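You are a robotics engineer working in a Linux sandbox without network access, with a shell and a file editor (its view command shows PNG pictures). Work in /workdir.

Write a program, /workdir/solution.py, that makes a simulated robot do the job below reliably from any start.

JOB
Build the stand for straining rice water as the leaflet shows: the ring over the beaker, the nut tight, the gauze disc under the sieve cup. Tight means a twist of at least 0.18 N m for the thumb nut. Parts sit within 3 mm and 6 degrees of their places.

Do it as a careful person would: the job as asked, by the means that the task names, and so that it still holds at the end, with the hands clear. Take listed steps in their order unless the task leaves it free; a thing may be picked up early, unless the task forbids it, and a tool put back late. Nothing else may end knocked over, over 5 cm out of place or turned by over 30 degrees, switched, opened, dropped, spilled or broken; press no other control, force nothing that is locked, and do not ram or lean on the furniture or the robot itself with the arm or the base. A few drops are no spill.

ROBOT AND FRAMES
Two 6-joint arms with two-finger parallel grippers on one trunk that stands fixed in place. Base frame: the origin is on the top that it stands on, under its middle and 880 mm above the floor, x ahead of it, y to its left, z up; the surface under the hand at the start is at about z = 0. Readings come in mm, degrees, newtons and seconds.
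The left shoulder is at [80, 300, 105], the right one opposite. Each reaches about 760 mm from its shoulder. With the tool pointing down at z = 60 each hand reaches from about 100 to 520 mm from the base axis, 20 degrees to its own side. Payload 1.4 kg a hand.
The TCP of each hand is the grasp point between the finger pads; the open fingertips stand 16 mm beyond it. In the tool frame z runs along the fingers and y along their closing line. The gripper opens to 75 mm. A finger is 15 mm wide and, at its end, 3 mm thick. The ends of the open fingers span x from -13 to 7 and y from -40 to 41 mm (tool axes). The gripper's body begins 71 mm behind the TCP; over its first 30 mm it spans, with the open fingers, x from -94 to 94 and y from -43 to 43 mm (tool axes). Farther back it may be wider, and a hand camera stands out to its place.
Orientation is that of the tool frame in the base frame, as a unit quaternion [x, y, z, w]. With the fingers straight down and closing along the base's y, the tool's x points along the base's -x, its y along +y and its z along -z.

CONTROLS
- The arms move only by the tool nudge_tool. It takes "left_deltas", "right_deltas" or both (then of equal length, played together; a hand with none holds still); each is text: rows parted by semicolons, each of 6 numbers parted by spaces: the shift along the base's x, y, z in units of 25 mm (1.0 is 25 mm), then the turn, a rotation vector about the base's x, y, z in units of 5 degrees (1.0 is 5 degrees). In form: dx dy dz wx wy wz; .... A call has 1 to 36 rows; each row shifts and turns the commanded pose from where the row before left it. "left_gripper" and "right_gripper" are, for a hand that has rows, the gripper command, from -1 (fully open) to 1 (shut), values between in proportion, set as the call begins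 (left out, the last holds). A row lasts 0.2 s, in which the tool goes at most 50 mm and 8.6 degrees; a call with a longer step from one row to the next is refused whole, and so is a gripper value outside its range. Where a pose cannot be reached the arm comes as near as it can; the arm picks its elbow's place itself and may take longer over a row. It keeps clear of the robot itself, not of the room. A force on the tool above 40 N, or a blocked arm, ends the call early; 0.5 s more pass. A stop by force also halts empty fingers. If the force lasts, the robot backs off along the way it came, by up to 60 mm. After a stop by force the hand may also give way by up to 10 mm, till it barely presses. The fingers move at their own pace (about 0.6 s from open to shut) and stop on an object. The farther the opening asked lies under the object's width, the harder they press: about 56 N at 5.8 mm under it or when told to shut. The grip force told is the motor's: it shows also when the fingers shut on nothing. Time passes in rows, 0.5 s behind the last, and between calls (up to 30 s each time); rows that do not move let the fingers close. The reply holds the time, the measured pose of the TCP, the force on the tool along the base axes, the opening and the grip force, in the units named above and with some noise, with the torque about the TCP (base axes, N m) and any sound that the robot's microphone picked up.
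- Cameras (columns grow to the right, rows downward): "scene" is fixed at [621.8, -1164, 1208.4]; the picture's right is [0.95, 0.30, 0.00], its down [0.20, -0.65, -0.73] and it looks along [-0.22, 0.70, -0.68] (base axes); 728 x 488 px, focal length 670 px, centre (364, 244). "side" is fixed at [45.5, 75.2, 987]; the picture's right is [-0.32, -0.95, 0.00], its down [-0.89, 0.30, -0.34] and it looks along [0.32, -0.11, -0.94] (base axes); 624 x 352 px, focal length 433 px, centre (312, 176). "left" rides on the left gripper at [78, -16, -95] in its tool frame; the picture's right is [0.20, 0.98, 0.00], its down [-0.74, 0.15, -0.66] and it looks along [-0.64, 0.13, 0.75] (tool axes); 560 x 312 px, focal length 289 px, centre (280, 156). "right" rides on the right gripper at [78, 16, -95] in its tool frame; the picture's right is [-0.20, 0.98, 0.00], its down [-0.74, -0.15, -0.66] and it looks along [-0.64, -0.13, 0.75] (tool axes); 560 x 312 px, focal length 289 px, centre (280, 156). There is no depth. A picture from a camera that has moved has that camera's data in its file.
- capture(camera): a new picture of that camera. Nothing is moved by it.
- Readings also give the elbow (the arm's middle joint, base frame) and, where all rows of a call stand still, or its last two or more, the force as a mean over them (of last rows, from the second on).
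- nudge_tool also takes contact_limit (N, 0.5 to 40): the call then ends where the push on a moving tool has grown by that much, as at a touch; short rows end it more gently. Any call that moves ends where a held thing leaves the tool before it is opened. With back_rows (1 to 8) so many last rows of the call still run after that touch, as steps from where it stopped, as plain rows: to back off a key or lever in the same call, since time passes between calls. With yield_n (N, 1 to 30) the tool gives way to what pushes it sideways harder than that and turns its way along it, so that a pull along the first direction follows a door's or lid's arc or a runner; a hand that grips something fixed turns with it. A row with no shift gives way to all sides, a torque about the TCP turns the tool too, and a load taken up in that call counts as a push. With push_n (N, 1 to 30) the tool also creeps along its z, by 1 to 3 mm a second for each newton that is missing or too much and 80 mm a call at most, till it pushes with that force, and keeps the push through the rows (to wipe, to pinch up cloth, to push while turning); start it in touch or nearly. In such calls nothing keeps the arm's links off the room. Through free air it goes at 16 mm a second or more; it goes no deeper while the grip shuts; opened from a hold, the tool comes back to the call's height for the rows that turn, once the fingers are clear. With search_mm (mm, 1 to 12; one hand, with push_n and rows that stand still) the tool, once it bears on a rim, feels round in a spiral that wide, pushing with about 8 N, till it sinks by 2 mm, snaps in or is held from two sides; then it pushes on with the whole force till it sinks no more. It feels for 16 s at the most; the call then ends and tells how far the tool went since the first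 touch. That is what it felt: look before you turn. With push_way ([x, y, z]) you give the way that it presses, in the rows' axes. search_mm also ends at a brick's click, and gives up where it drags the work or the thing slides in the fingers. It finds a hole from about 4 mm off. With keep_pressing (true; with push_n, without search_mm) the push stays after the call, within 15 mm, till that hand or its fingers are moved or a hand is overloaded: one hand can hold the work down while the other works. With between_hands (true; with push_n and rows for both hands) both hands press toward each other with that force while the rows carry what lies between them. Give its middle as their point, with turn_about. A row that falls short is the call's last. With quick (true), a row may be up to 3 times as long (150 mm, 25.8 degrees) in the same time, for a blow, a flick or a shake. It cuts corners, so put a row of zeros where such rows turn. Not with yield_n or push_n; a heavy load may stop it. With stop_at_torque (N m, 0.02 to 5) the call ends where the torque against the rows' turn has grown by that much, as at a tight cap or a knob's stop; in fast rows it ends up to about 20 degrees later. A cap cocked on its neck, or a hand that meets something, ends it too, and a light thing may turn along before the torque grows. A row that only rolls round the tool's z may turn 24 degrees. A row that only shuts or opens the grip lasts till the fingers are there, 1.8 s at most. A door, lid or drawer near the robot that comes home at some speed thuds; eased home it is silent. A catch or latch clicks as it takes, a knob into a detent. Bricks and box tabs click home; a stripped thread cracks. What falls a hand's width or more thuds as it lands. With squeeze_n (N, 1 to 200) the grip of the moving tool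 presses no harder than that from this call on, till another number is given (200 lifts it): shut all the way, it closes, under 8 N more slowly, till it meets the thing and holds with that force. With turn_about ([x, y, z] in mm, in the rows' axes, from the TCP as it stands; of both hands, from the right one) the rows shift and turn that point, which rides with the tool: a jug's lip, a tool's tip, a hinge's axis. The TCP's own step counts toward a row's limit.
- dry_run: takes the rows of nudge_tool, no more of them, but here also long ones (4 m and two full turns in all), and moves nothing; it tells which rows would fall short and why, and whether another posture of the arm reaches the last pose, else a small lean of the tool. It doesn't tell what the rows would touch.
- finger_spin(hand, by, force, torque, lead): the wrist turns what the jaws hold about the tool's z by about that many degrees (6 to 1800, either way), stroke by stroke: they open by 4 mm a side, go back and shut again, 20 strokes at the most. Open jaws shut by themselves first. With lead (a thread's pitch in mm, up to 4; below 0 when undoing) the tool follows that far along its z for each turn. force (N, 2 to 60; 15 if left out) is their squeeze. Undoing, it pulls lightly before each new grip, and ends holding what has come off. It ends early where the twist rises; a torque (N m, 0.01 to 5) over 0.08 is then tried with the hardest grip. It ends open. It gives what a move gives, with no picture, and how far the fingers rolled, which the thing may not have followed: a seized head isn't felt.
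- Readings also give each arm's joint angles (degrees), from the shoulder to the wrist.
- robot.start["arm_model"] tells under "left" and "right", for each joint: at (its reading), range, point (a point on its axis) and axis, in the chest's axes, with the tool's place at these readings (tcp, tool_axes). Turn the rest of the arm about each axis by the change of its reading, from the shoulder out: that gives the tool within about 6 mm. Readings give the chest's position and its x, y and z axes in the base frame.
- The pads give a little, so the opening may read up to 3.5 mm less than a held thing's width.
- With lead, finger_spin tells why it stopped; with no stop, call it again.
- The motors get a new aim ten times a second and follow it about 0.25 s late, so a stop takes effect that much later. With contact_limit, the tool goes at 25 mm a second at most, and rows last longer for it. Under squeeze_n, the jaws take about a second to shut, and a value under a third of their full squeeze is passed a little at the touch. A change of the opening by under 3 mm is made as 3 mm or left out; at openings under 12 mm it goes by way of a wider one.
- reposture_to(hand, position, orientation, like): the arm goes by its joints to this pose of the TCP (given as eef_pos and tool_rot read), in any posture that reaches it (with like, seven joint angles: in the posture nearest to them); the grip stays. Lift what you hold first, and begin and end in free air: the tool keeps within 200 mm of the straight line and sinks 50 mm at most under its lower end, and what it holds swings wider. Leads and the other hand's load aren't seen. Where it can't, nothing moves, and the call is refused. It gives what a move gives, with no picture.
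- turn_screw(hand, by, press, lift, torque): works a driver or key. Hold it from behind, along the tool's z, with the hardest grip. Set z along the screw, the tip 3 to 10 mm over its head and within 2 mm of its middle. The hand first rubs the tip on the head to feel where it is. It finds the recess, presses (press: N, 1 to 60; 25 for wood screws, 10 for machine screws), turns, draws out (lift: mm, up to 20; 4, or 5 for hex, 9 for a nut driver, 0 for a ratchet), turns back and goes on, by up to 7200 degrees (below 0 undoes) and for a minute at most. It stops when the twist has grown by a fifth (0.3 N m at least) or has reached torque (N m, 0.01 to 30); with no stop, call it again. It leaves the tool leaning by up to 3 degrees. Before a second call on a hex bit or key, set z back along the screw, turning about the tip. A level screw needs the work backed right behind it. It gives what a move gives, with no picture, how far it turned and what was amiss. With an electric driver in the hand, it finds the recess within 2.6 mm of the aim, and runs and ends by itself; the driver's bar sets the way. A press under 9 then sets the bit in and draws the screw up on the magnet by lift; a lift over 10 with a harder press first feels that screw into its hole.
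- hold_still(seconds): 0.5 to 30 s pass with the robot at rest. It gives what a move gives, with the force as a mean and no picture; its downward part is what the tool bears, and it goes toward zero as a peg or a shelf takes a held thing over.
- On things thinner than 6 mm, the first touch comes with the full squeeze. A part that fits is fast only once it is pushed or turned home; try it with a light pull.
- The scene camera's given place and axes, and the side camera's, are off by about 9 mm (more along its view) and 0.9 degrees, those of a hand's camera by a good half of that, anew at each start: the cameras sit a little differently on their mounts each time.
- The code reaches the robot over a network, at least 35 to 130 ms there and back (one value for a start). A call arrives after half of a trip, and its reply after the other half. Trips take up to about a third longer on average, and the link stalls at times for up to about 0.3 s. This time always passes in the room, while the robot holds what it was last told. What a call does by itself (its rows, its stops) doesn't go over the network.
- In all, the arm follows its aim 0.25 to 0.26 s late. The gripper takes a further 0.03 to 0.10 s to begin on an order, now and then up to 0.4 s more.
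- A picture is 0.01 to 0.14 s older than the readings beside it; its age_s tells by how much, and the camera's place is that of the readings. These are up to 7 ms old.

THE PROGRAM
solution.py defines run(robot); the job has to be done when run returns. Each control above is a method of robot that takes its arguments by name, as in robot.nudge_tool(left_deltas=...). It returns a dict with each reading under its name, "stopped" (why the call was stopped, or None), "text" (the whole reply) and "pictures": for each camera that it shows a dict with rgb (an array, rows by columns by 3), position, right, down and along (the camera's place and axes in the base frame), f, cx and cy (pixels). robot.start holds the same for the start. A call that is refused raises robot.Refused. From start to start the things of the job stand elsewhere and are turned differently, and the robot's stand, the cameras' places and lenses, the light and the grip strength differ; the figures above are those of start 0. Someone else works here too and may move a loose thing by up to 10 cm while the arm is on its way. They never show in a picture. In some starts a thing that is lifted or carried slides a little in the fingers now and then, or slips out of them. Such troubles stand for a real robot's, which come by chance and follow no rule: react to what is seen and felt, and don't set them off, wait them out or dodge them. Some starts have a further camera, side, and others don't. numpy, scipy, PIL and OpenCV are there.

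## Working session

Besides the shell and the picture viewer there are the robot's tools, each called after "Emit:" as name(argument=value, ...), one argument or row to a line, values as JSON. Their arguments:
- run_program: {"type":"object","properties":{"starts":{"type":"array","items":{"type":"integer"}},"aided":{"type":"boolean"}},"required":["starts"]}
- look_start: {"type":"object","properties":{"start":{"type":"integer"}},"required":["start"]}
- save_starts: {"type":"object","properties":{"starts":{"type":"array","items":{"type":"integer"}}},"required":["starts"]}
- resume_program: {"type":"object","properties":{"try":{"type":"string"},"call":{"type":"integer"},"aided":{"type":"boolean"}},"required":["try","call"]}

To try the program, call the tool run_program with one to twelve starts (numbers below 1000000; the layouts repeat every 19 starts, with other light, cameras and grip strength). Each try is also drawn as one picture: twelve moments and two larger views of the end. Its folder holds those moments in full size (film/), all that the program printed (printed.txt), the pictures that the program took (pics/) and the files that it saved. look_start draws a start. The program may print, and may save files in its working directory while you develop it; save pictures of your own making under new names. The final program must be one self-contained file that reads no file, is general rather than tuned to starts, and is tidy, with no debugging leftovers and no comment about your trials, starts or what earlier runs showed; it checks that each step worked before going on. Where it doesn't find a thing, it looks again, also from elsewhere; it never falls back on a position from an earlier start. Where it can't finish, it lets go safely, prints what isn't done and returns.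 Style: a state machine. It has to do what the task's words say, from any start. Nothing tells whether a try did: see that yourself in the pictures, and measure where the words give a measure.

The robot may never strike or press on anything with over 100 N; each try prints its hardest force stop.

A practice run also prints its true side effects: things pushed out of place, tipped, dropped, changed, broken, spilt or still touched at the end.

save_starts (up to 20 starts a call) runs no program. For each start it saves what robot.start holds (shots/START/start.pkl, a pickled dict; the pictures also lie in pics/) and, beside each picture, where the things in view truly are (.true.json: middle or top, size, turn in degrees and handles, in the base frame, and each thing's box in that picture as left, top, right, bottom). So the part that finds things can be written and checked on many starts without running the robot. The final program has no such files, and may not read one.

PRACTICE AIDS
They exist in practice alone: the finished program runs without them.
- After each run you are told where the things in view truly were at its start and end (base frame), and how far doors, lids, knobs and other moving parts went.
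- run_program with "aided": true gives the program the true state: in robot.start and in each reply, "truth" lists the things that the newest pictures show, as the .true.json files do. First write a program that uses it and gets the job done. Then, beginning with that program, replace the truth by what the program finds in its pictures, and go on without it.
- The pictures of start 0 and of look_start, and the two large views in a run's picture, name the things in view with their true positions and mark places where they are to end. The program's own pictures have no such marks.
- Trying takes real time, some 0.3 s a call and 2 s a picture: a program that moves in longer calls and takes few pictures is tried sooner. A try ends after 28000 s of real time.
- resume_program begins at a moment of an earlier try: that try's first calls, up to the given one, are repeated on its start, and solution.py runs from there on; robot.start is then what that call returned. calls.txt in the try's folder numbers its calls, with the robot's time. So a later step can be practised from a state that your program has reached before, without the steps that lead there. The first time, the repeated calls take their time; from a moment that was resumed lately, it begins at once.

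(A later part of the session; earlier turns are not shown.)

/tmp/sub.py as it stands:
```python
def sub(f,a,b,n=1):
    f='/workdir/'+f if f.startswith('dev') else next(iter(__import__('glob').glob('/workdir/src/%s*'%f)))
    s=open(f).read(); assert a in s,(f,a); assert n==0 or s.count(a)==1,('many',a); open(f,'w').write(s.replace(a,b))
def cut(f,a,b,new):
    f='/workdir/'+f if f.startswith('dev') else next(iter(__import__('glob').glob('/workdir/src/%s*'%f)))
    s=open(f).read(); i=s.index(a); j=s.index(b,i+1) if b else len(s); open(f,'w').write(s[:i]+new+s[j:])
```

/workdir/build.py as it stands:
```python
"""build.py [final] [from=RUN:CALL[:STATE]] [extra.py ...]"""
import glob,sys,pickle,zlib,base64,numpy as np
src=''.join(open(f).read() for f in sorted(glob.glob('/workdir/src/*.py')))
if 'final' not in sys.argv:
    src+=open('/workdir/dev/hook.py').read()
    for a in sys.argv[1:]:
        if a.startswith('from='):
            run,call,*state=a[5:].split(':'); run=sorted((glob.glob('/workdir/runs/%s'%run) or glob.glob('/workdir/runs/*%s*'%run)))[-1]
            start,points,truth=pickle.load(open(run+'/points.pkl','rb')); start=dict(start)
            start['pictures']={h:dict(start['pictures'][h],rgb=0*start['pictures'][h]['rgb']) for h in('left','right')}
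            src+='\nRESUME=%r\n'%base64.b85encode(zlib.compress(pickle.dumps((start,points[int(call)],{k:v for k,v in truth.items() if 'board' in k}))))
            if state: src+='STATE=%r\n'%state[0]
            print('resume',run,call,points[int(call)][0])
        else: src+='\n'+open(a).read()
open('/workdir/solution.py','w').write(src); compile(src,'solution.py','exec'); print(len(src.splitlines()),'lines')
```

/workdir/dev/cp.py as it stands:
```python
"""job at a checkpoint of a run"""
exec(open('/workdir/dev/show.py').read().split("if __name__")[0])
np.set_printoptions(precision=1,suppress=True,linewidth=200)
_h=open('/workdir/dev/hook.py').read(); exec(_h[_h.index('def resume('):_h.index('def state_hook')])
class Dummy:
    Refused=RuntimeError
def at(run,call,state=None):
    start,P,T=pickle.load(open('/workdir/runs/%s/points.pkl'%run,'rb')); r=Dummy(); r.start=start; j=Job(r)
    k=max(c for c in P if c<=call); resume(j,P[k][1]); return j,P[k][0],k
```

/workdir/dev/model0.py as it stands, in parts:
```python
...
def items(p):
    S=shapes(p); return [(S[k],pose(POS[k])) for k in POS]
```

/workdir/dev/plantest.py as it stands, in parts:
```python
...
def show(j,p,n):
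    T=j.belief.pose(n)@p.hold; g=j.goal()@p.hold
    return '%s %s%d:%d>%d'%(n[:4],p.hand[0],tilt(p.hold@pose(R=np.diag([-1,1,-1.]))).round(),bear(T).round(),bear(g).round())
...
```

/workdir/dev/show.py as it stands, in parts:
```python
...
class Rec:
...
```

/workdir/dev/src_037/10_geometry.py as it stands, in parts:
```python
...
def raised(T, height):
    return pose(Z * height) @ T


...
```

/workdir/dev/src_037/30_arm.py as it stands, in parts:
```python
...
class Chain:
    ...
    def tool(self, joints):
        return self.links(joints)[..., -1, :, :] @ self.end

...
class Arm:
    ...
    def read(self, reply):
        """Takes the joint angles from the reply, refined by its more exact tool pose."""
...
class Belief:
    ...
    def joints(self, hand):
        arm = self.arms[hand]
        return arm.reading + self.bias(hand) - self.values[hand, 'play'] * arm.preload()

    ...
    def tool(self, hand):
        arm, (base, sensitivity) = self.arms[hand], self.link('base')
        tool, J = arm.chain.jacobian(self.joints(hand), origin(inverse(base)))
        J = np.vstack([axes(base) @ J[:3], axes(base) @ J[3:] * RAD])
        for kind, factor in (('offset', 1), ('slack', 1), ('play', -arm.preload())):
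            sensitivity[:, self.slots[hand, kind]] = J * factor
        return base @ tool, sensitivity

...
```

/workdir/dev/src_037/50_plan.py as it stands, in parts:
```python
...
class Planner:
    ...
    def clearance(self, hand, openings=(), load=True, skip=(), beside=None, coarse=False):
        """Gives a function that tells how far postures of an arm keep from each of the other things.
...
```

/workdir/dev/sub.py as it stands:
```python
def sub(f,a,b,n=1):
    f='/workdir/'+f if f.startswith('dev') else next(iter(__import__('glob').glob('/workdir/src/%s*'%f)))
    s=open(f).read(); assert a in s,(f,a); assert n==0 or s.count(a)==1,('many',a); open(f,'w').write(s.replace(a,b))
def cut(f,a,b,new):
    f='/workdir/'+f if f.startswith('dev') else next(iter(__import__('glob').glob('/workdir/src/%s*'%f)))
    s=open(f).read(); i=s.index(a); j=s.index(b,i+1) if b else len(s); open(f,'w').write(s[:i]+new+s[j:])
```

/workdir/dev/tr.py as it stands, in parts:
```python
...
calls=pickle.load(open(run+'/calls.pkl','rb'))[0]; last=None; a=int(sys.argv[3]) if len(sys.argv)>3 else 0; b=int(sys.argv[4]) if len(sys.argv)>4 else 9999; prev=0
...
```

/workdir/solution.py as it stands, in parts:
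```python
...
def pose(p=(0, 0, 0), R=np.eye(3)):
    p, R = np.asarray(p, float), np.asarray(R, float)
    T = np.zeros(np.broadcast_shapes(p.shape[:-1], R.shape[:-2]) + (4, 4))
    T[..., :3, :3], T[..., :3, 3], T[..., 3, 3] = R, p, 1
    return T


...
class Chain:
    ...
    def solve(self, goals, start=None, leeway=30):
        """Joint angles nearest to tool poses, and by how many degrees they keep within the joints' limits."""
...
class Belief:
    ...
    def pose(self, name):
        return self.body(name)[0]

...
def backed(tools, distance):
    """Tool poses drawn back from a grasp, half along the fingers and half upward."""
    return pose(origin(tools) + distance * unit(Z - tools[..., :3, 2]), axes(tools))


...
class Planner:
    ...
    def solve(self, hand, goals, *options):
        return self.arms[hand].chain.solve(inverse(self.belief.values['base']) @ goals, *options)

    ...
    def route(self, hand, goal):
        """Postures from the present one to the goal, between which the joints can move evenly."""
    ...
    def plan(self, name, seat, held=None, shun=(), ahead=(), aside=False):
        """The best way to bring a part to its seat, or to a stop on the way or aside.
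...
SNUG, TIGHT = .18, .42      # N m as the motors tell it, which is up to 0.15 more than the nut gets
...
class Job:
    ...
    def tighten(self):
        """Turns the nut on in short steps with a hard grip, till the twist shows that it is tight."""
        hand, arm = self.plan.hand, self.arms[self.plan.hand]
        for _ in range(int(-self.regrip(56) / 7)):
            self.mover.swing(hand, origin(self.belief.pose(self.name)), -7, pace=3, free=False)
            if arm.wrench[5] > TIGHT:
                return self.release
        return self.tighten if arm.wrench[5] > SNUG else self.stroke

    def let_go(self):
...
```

```bash
cd /workdir && export OMP_NUM_THREADS=1 OPENBLAS_NUM_THREADS=1 && python3 - <<'E'
exec(open('/workdir/dev/show.py').read().split("if __name__")[0])
np.set_printoptions(precision=1,suppress=True,linewidth=200)
R=Rec('037_start93')
for i in range(578,588):
    n,kw,r=R.calls[i]
    print(i,n,{k:(v if not isinstance(v,str) else '%d rows'%(v.count(';')+1)) for k,v in kw.items() if k not in('like','orientation','position')}, r['t'], np.array(r['left_eef_pos']), np.array(r['left_force']), r['left_gripper_width'], np.array(r['left_joint angles']))
print(R.calls[584][2]['text'][:500])
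E
python3 dev/tr.py 037_start93 'sieve cup' | head -8; grep -n "def route" -A62 src/50_plan.py
```

```text
578 reposture_to {'hand': '1 rows'} 1029.4 [ 358.9 -169.1   60.1] [-1.4  1.3  0.9] 25.9 [57.4 51.6  0.  47.  52.4 88.3 -5.3]
579 nudge_tool {'left_deltas': '5 rows'} 1031.0 [ 358.3 -168.4   36.1] [-1.6  2.4  0.4] 25.9 [57.5 53.8  0.  48.  51.3 88.4 -5.8]
580 nudge_tool {'left_deltas': '5 rows'} 1032.6 [ 364.5 -176.2   66.3] [-1.3  1.6  0.2] 25.9 [57.5 50.7  0.  48.3 49.2 88.7 -5.7]
581 nudge_tool {'left_deltas': '4 rows'} 1034.0 [ 360.7 -172.9   46.3] [-0.9  2.2 -0.9] 25.9 [57.5 52.7  0.  48.1 50.1 88.2 -5.7]
582 reposture_to {'hand': '1 rows'} 1034.8 [ 360.6 -172.9   46.3] [0.1 0.7 0.4] 25.9 [57.5 52.7  0.  48.2 50.1 88.2 -5.8]
583 nudge_tool {'left_deltas': '3 rows'} 1036.1 [ 361.1 -172.6   46.7] [ 0.4 -2.4  0.6] 25.9 [57.5 52.6  0.  48.3 50.  88.5 -5.8]
584 nudge_tool {'left_deltas': '1 rows', 'left_gripper': 1.0, 'squeeze_n': 35} 1037.4 [ 363.2 -175.    51.3] [0.  0.2 0.7] 3.2 [57.4 52.3  0.  48.2 49.3 88.4 -5.8]
585 reposture_to {'hand': '1 rows'} 1038.3 [ 363.1 -175.1   51.3] [-0.4 -0.5 -0.6] 3.2 [57.4 52.3  0.  48.2 49.3 88.4 -5.7]
586 nudge_tool {'left_deltas': '1 rows', 'left_gripper': 0.30666666666666664} 1039.3 [ 363.2 -175.    51.3] [-0.8 -0.6 -0.1] 26.3 [57.4 52.3  0.  48.2 49.3 88.4 -5.7]
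587 nudge_tool {'left_deltas': '8 rows'} 1041.5 [ 361.7 -167.5   74.1] [-0.4 -0.9 -1.2] 26.3 [57.1 51.3  0.  44.5 54.6 88.2 -5.9]
t: 1037.4
left_eef_pos: [363.2, -175.0, 51.3]
left_tool_rot: [0.509, 0.82, -0.126, 0.228]
left_force: [0.0, 0.2, 0.7]
left_mean force: [-0.33, -0.27, 1.08]
left_wrist_torque: [-0.01, 0.01, -0.02]
left_gripper_width: 3.2
left_grip_force: 57.5
left_joint angles: [57.4, 52.3, 0.0, 48.2, 49.3, 88.4, -5.8]
left_elbow: [182.9, 106.9, 266.9]
right_eef_pos: [212.2, -382.1, 205.1]
right_tool_rot: [0.225, 0.947, -0.054, 0.223]
right_force: [-0.1, -0.8, -0.1]
right_mean force: [1.04, -0.42, 0.74]
right_wri
0..0 [415.0, -157.0, 29.0] 0 0.0
583..584 [416.0, -160.0, 34.0] 2 2.0
585..586 [417.0, -160.0, 29.0] 0 2.0
603..604 [421.0, -160.0, 29.0] 1 -6.0
604..605 [422.0, -159.0, 53.0] 0 -6.0
605..606 [422.0, -160.0, 53.0] 0 -6.0
606..607 [423.0, -159.0, 55.0] 0 -6.0
607..608 [209.0, 20.0, 136.0] 5 -70.0
125:    def route(self, hand, goal):
126-        """Postures from the present one to the goal, between which the joints can move evenly."""
127-        chain, start, distance = self.arms[hand].chain, self.belief.joints(hand), self.clearance(hand)
128-        ends = np.array([start, goal])
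129-        tips, room = origin(chain.tool(ends)), distance(ends)
130-        lever = np.array([7, 7, 6, 4, 3.5, 2])
131-
132-        def length(corners):
133-            return norm(np.diff(corners, axis=0) * lever).sum()
134-
135-        def clear(postures, wanted):
136-            needed = (room - 1 + .2 * norm(origin(chain.tool(postures))[:, None] - tips)[..., None]).min(1)
137-            return (distance(postures) >= np.minimum(needed, wanted)).all()
138-
139-        def free(corners, wanted):
140-            return clear(np.vstack([np.linspace(a, b, int(norm((b - a) * lever) / 14) + 2)
141-                                    for a, b in zip(corners, corners[1:])]), wanted)
142-
143-        def shortened(corners, wanted):
144-            for _ in range(60 * (len(corners) > 2)):
145-                marks = np.sort(self.random.uniform(-.2, len(corners) - .8, 2)).clip(0, len(corners) - 1)
146-                cut = np.array([np.interp(marks, range(len(corners)), column) for column in corners.T]).T
147-                shorter = np.array([*corners[:int(np.ceil(marks[0]))], *cut, *corners[int(marks[1]) + 1:]])
148-                if length(shorter) < length(corners) - 8 and free(cut, wanted):
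149-                    corners = shorter
150-            return corners
151-
152-        def detour(near, least=.15):
153-            size = self.random.uniform(least ** .5, 1) ** 2
154-            joints = near + size * (self.random.normal(size=6) * [14, 14, 18, 20, 12, 12] + [0, -18, 5, -5, 0, 0])
155-            return np.clip(joints, chain.low + 6, chain.high - 6)
156-
157-        ups, downs = (chain.solve(raised(chain.tool(end), np.c_[[35, 70, 110, 160, 220]]), end, 0)[0] for end in ends)
158-        ways = [[detour(start + self.random.uniform(.1, .9) * (goal - start))] for _ in range(150)]
159-        ways += [[detour(start), detour(goal)] for _ in range(200)]
160-        for up, down in itertools.product(ups, downs):
161-            ways += [[up, down]] + [[up, detour((up + down) / 2), down] for _ in range(6)]
162-        ways = [ends] + sorted((np.array([start, *way, goal]) for way in ways), key=length)
163-        for wanted in (25, 12):
164-            for corners in ways:
165-                if clear(corners, wanted) and free(corners, wanted):
166-                    return shortened(corners, wanted + 5)
167-        trees = [[start]], [[goal]]     # ever more free ways that lead away from either end
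168-        for i in range(1200):
169-            own, other = trees[i % 2], trees[1 - i % 2]
170-            way = own[self.random.integers(len(own))]
171-            way = way + [detour(way[-1], .04)]
172-            if free(way[-2:], 10):
173-                own.append(way)
174-                back = min(other, key=lambda back: norm((back[-1] - way[-1]) * lever))
175-                if free([way[-1], back[-1]], 10):
176-                    return shortened(np.array(way + back[::-1])[::1 - i % 2 * 2], 15)
177-        raise NoWay(f'no free way for the {hand} arm')
178-
179-    def strain(self, name, hand, grip, tools, rise, back=35):
180-        """Cost of gripping a part at each tool pose, and of coming from above or behind; infinite if it can't be."""
181-        marks = np.round(tools[..., :3, :] * [50, 50, 50, 1] + .123).reshape(-1, 12)
182-        _, first, copies = np.unique(marks, axis=0, return_index=True, return_inverse=True)
183-        distinct = tools.reshape(-1, 4, 4)[first]
184-        cost = np.full(len(distinct), np.inf)
185-        fit = np.flatnonzero(distinct[:, 2, 2] < -.25)
186-        if len(fit):
187-            stations = np.array([distinct, backed(distinct, back), raised(distinct, rise)])
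```

```bash
cd /workdir && export OMP_NUM_THREADS=1 OPENBLAS_NUM_THREADS=1 && python3 - <<'E'
exec(open('/workdir/dev/sub.py').read())
sub('50','for i in range(1200):','for i in range(4000):')
sub('70','''            if arm.wrench[5] > TIGHT:
                return self.release
''','''            if arm.wrench[5] > TIGHT:
                print(f'nut: tight, the motors tell {arm.wrench[5]:.2f} N m')
                return self.release
''')
E
python3 build.py final && awk 'length>120{print "long "FNR}' solution.py; python3 -m pyflakes solution.py 2>/dev/null; sed -n 1,50p solution.py; echo ...; grep -nE "open\(|pickle|truth|TRUTH|debug|TODO|print\(" solution.py; grep -nE "#.*(start|run|trial|try)" solution.py; tail -8 solution.py; python3 -c "import solution; print('imports')"; timeout 200 python3 - <<'E'
exec(open('/workdir/dev/cp.py').read())
import time
j,s,k=at('037_start87',206); print(s,k)
for seed in range(3):
    j.planner.random=np.random.default_rng(seed); t=time.time()
    goal=j.planner.solve('left',backed(j.belief.pose('nut')@j.plan.hold,40))[0]
    try: print(len(j.planner.route('left',goal)),'%.0fs'%(time.time()-t),flush=True)
    except NoWay as e: print('fail','%.0fs'%(time.time()-t),flush=True)
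E
```

```text
2472 lines
"""Builds the stand for straining rice water.

Lengths are in mm, angles in degrees. All planning is done in the frame of the parts board. A Kalman filter
fits outline models to the hand cameras' pictures and so tracks the parts and the errors of the arms. A state
machine takes the parts in the leaflet's order, and checks each step before it goes on.
"""
import contextlib
import copy
import functools
import itertools
from dataclasses import dataclass, replace

import cv2
import numpy as np
from scipy.spatial.transform import Rotation

RAD = np.pi / 180
HANDS = ('left', 'right')
OTHER = {'left': 'right', 'right': 'left'}
SIDE = {'left': 1, 'right': -1}
X, Y, Z = np.eye(3)


class Setback(Exception):
    """A step did not work; the state machine decides how to go on."""


class NoWay(Setback):
    """An arm has not got to its goal, for want of a free way."""


class Resistance(Setback):
    """A turn ended early because the twist against it rose."""


# ---------------------------------------------------------------------------------------------------- geometry

def norm(v):
    return np.linalg.norm(v, axis=-1)


def unit(v):
    return v / np.maximum(norm(v), 1e-12)[..., None]


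def ramp(value, zero, one):
    return np.clip((value - zero) / (one - zero), 0, 1)


def skew(v):
...
1931:                print(f'{self.name}: {trouble}')
2096:            print('the parts board is not found')
2375:                print(f'nut: tight, the motors tell {arm.wrench[5]:.2f} N m')
2467:        print('Not done: ' + ', '.join(self.todo) if self.todo else 'The stand is built.')
36:# ---------------------------------------------------------------------------------------------------- geometry
267:    lines: object = None    # printed lines (starts, ends) by which a clear thing is seen

    def report(self):
        print('Not done: ' + ', '.join(self.todo) if self.todo else 'The stand is built.')


def run(robot):
    job = Job(robot)
    job.run(job.survey)
imports
approach 206
fail 50s
7 27s
fail 56s
```

```bash
cd /workdir && export OMP_NUM_THREADS=1 OPENBLAS_NUM_THREADS=1 && timeout 100 python3 - <<'E'
exec(open('/workdir/dev/cp.py').read())
j,s,k=at('037_start87',206)
goal=j.planner.solve('left',backed(j.belief.pose('nut')@j.plan.hold,40))[0]
start=j.belief.joints('left'); d=j.planner.clearance('left')
print(start,goal); print(d(np.linspace(start,goal,9)))
ch=j.arms['left'].chain
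print(d(ch.solve(raised(ch.tool(goal),np.c_[[0,20,35,70,110]]),goal,0)[0]))
E
grep -n "def clearance" -A42 src/50_plan.py; sed -n '179,205p' src/50_plan.py
```

```text
[ 18.3  24.2  70.8  60.   71.7 -34.6] [ 20.2  28.7  82.6  44.2  72.3 -33.2]
[[181.4 135.4 292.1 222.9 117.3 185.3 106.3 210.8 116.  123.4 109.4  75.5 102.2 102.2  96.1 136.1 187.5 169.6  25.9  23.2  21.1  30.   12.5  11.2   4.7 113.2  62.7  93.5  99.1 123.9 143.9 137.6
  147.2 163.  121.4 202.2 224.2 414. ]
 [186.1 125.4 284.7 218.5 116.9 185.8  99.5 210.6 115.7 113.4  99.4  68.7  92.4  92.1  86.3 125.8 180.2 164.2  24.4  21.4  19.9  23.1  10.3   7.3   4.1 102.8  53.2  83.7  89.4 114.4 134.8 129.5
  139.7 154.9 113.3 196.9 220.3 413.4]
 [190.7 115.4 277.5 214.4 116.4 186.3  92.9 210.4 115.4 103.4  89.4  62.6  82.5  82.   76.6 115.6 173.  159.   22.5  19.7  17.1  19.3   8.3   6.2   0.5  92.6  44.   74.1  79.9 105.  125.7 121.6
  132.5 147.1 105.5 191.9 216.7 412.9]
 [195.1 105.3 270.6 206.9 116.  186.8  86.6 210.3 105.3  93.3  79.3  57.7  72.7  71.9  67.1 105.7 165.9 154.2  20.   16.3  18.   18.1   6.7   1.1  -0.   82.5  35.1  64.6  70.6  95.8 116.8 113.8
  125.7 139.6  98.1 187.2 213.3 412.6]
 [199.3  95.2 264.  199.2 115.6 187.   80.5 210.1  95.2  83.2  69.2  53.9  62.9  61.7  57.7  95.8 158.9 149.6  17.9  15.9  16.6  16.9   4.2  -2.1   0.1  72.5  26.8  55.3  61.6  87.  107.8 106.1
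  119.4 132.3  91.2 182.7 210.2 412.4]
 [201.2  85.1 257.8 191.7 115.2 187.3  74.7 209.9  85.1  73.1  59.1  50.1  53.2  51.4  48.6  86.1 152.  145.4  13.8  14.4  17.9  14.1   4.8   5.9   0.9  62.8  19.1  46.3  52.9  78.4  99.   98.6
  113.6 125.5  84.9 178.5 207.4 412.3]
 [202.9  74.9 251.9 184.7 111.  187.6  69.2 209.7  74.9  62.9  48.9  46.4  43.5  41.2  39.9  76.9 145.3 141.5  12.9  14.8  18.5  10.8   4.3   9.2   0.4  53.4  12.6  37.7  44.8  70.3  90.2  91.3
  108.5 119.2  79.4 174.7 204.9 412.4]
 [204.7  64.8 246.5 178.  105.  187.8  63.9 209.5  64.8  52.8  38.8  38.9  34.1  31.   31.7  68.2 138.7 137.9   9.   13.5  17.8   8.    3.5   9.2  -0.9  44.7   7.5  29.7  37.2  62.8  81.5  84.2
  104.1 113.5  74.7 171.2 202.6 412.7]
 [206.4  54.6 241.4 171.9  99.4 188.2  59.  209.3  54.6  42.6  28.7  30.1  25.2  20.7  24.1  60.3 132.3 134.2   7.1  12.3  17.4   4.6   2.8   9.5  -1.2  36.9   4.3  22.4  30.4  55.8  73.   77.4
  100.6 108.4  70.8 168.1 200.3 413.1]]
[[206.4  54.6 241.4 171.9  99.4 188.2  59.  209.3  54.6  42.6  28.7  30.1  25.2  20.7  24.1  60.3 132.3 134.2   7.1  12.3  17.4   4.6   2.8   9.5  -1.2  36.9   4.3  22.4  30.4  55.8  73.   77.4
  100.6 108.4  70.8 168.1 200.3 413.1]
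 [202.6  74.6 247.9 180.9 113.7 188.2  68.4 209.3  74.6  62.6  48.7  45.7  43.1  40.7  40.5  75.3 144.4 141.4  10.   14.5  17.6   8.5   3.2  10.   -0.6  53.2  13.5  38.3  45.4  71.   91.3  93.1
  105.2 116.1  77.  172.7 202.9 409.7]
 [199.5  89.6 253.7 188.7 114.4 188.2  75.5 209.3  89.6  77.6  63.6  57.6  57.4  55.7  53.7  87.7 154.3 147.8  16.3  15.8  19.6  13.6   4.7   2.3   0.9  66.8  23.7  51.3  57.9  83.4 105.3 105.5
  110.9 123.6  84.3 177.6 205.7 407.7]
 [181.2 124.6 270.  202.6 113.8 188.2  92.1 209.3 113.6 112.6  98.6  78.9  91.7  90.7  86.  117.8 179.8 167.   26.6  23.4  26.4  23.4  15.8  15.5  -1.1 100.   52.8  83.4  89.1 113.9 138.6 136.1
  130.  145.9 107.8 193.  216.2 405. ]
 [149.3 164.6 283.6 213.1 111.1 188.1 111.1 209.3 111.9 141.9 138.6 111.1 131.4 130.7 124.3 154.7 204.  194.4  54.3  43.4  39.9  56.5  37.1  38.3   8.5 139.   89.6 121.6 126.5 150.8 177.4 172.8
  158.  175.4 140.6 216.3 234.1 405.4]]
93:    def clearance(self, hand, openings=(), load=True, skip=(), beside=None, coarse=False):
94-        """Gives a function that tells how far postures of an arm keep from each of the other things.
95-
96-        Beside lists the postures of the other arm, if not its present one; coarse heeds only the arms' thick parts.
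97-        """
98-        obstacles, other = self.obstacles(skip), OTHER[hand]
99-        beside = np.reshape([self.belief.joints(other)] if beside is None else beside, (-1, 6))
100-        others, sizes = self.balls(other, beside, [self.arms[other].width])
101-        chosen = (sizes > 15) | (np.arange(len(sizes)) % 4 == 0) & (not coarse)
102-        others, sizes = others[:, chosen].reshape(-1, 3), np.tile(np.maximum(sizes[chosen], 6), len(others))
103-
104-        def distances(joints, scale=1):
105-            centres, radii = self.balls(hand, joints, openings or [self.arms[hand].width], load)
106-            limbs = np.where(np.arange(len(radii)) < LIMB_BALLS, 999, 0)
107-            gaps = [self.from_own_arm(hand, joints, centres) + limbs, centres[..., 2] - self.unknown + limbs]
108-            for bulk, T in obstacles:
109-                local = centres @ axes(T).T + origin(T)
110-                gaps += [solid.distance(local) for solid in bulk]
111-            gaps = [(each - np.multiply.outer(scale, radii)).min(-1) for each in gaps]
112-            if coarse:
113-                centres, radii = centres[..., radii > 15, :], radii[radii > 15]
114-            squares = (centres ** 2).sum(-1)[..., None] - 2 * centres @ others.T + (others ** 2).sum(-1)
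115-            apart = (np.sqrt(np.maximum(squares, 0)) - sizes - radii[:, None]).min((-1, -2), initial=999)
116-            return np.stack(np.broadcast_arrays(*gaps, apart - (45 if coarse else 25)), -1)
117-        return distances
118-
119-    def resting(self, hand):
120-        """The posture in which an arm is folded and swung as far out of the way as its surroundings allow."""
121-        postures = grid(range(-30, 16, 5), [-32], [110], [78], [90], [0])
122-        room = self.clearance(hand, [WIDEST], False, PARTS, beside=[])(postures).min(-1)
123-        return postures[np.argmax(np.minimum(room, 14))]
124-
125-    def route(self, hand, goal):
126-        """Postures from the present one to the goal, between which the joints can move evenly."""
127-        chain, start, distance = self.arms[hand].chain, self.belief.joints(hand), self.clearance(hand)
128-        ends = np.array([start, goal])
129-        tips, room = origin(chain.tool(ends)), distance(ends)
130-        lever = np.array([7, 7, 6, 4, 3.5, 2])
131-
132-        def length(corners):
133-            return norm(np.diff(corners, axis=0) * lever).sum()
134-
135-        def clear(postures, wanted):
    def strain(self, name, hand, grip, tools, rise, back=35):
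        """Cost of gripping a part at each tool pose, and of coming from above or behind; infinite if it can't be."""
        marks = np.round(tools[..., :3, :] * [50, 50, 50, 1] + .123).reshape(-1, 12)
        _, first, copies = np.unique(marks, axis=0, return_index=True, return_inverse=True)
        distinct = tools.reshape(-1, 4, 4)[first]
        cost = np.full(len(distinct), np.inf)
        fit = np.flatnonzero(distinct[:, 2, 2] < -.25)
        if len(fit):
            stations = np.array([distinct, backed(distinct, back), raised(distinct, rise)])
            joints, margins = self.solve(hand, stations[:, fit])
            margin = margins.min(0)
            fit, joints, margin = fit[margin > 3], joints[:, margin > 3], margin[margin > 3]
        if len(fit):
            openings = np.linspace(grip.width, grip.opening, 3).tolist()
            room = self.clearance(hand, openings, False, [name], [self.resting(OTHER[hand])], True)
            room, bare = room(joints, np.array([1, 1 - SPARE])[:, None, None]).min((1, 3))
            cost[fit] = np.where(bare > 0, np.maximum(1 - room / 6, 0) ** 2 + .3 * ramp(room, 22, 6), np.inf)
            cost[fit] += ramp(margin, 13, 3) ** 2
            cost[fit] += (abs(joints[0, :, 5]) / 120) ** 2 / 2 + (abs(joints[0, :, 4] - 90) / 60) ** 2 / 2
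        return cost[copies.ravel()].reshape(tools.shape[:-2])

    def costs(self, name, plans, poses, rise):
        """Strain for each of the part's poses (rows) and each plan's hold (columns)."""
        costs = []
        for (hand, grip), group in itertools.groupby(plans, lambda plan: (plan.hand, plan.grip)):
            costs.append(self.strain(name, hand, grip, poses[:, None] @ np.array([plan.hold for plan in group]), rise))
        return np.hstack(costs)
```

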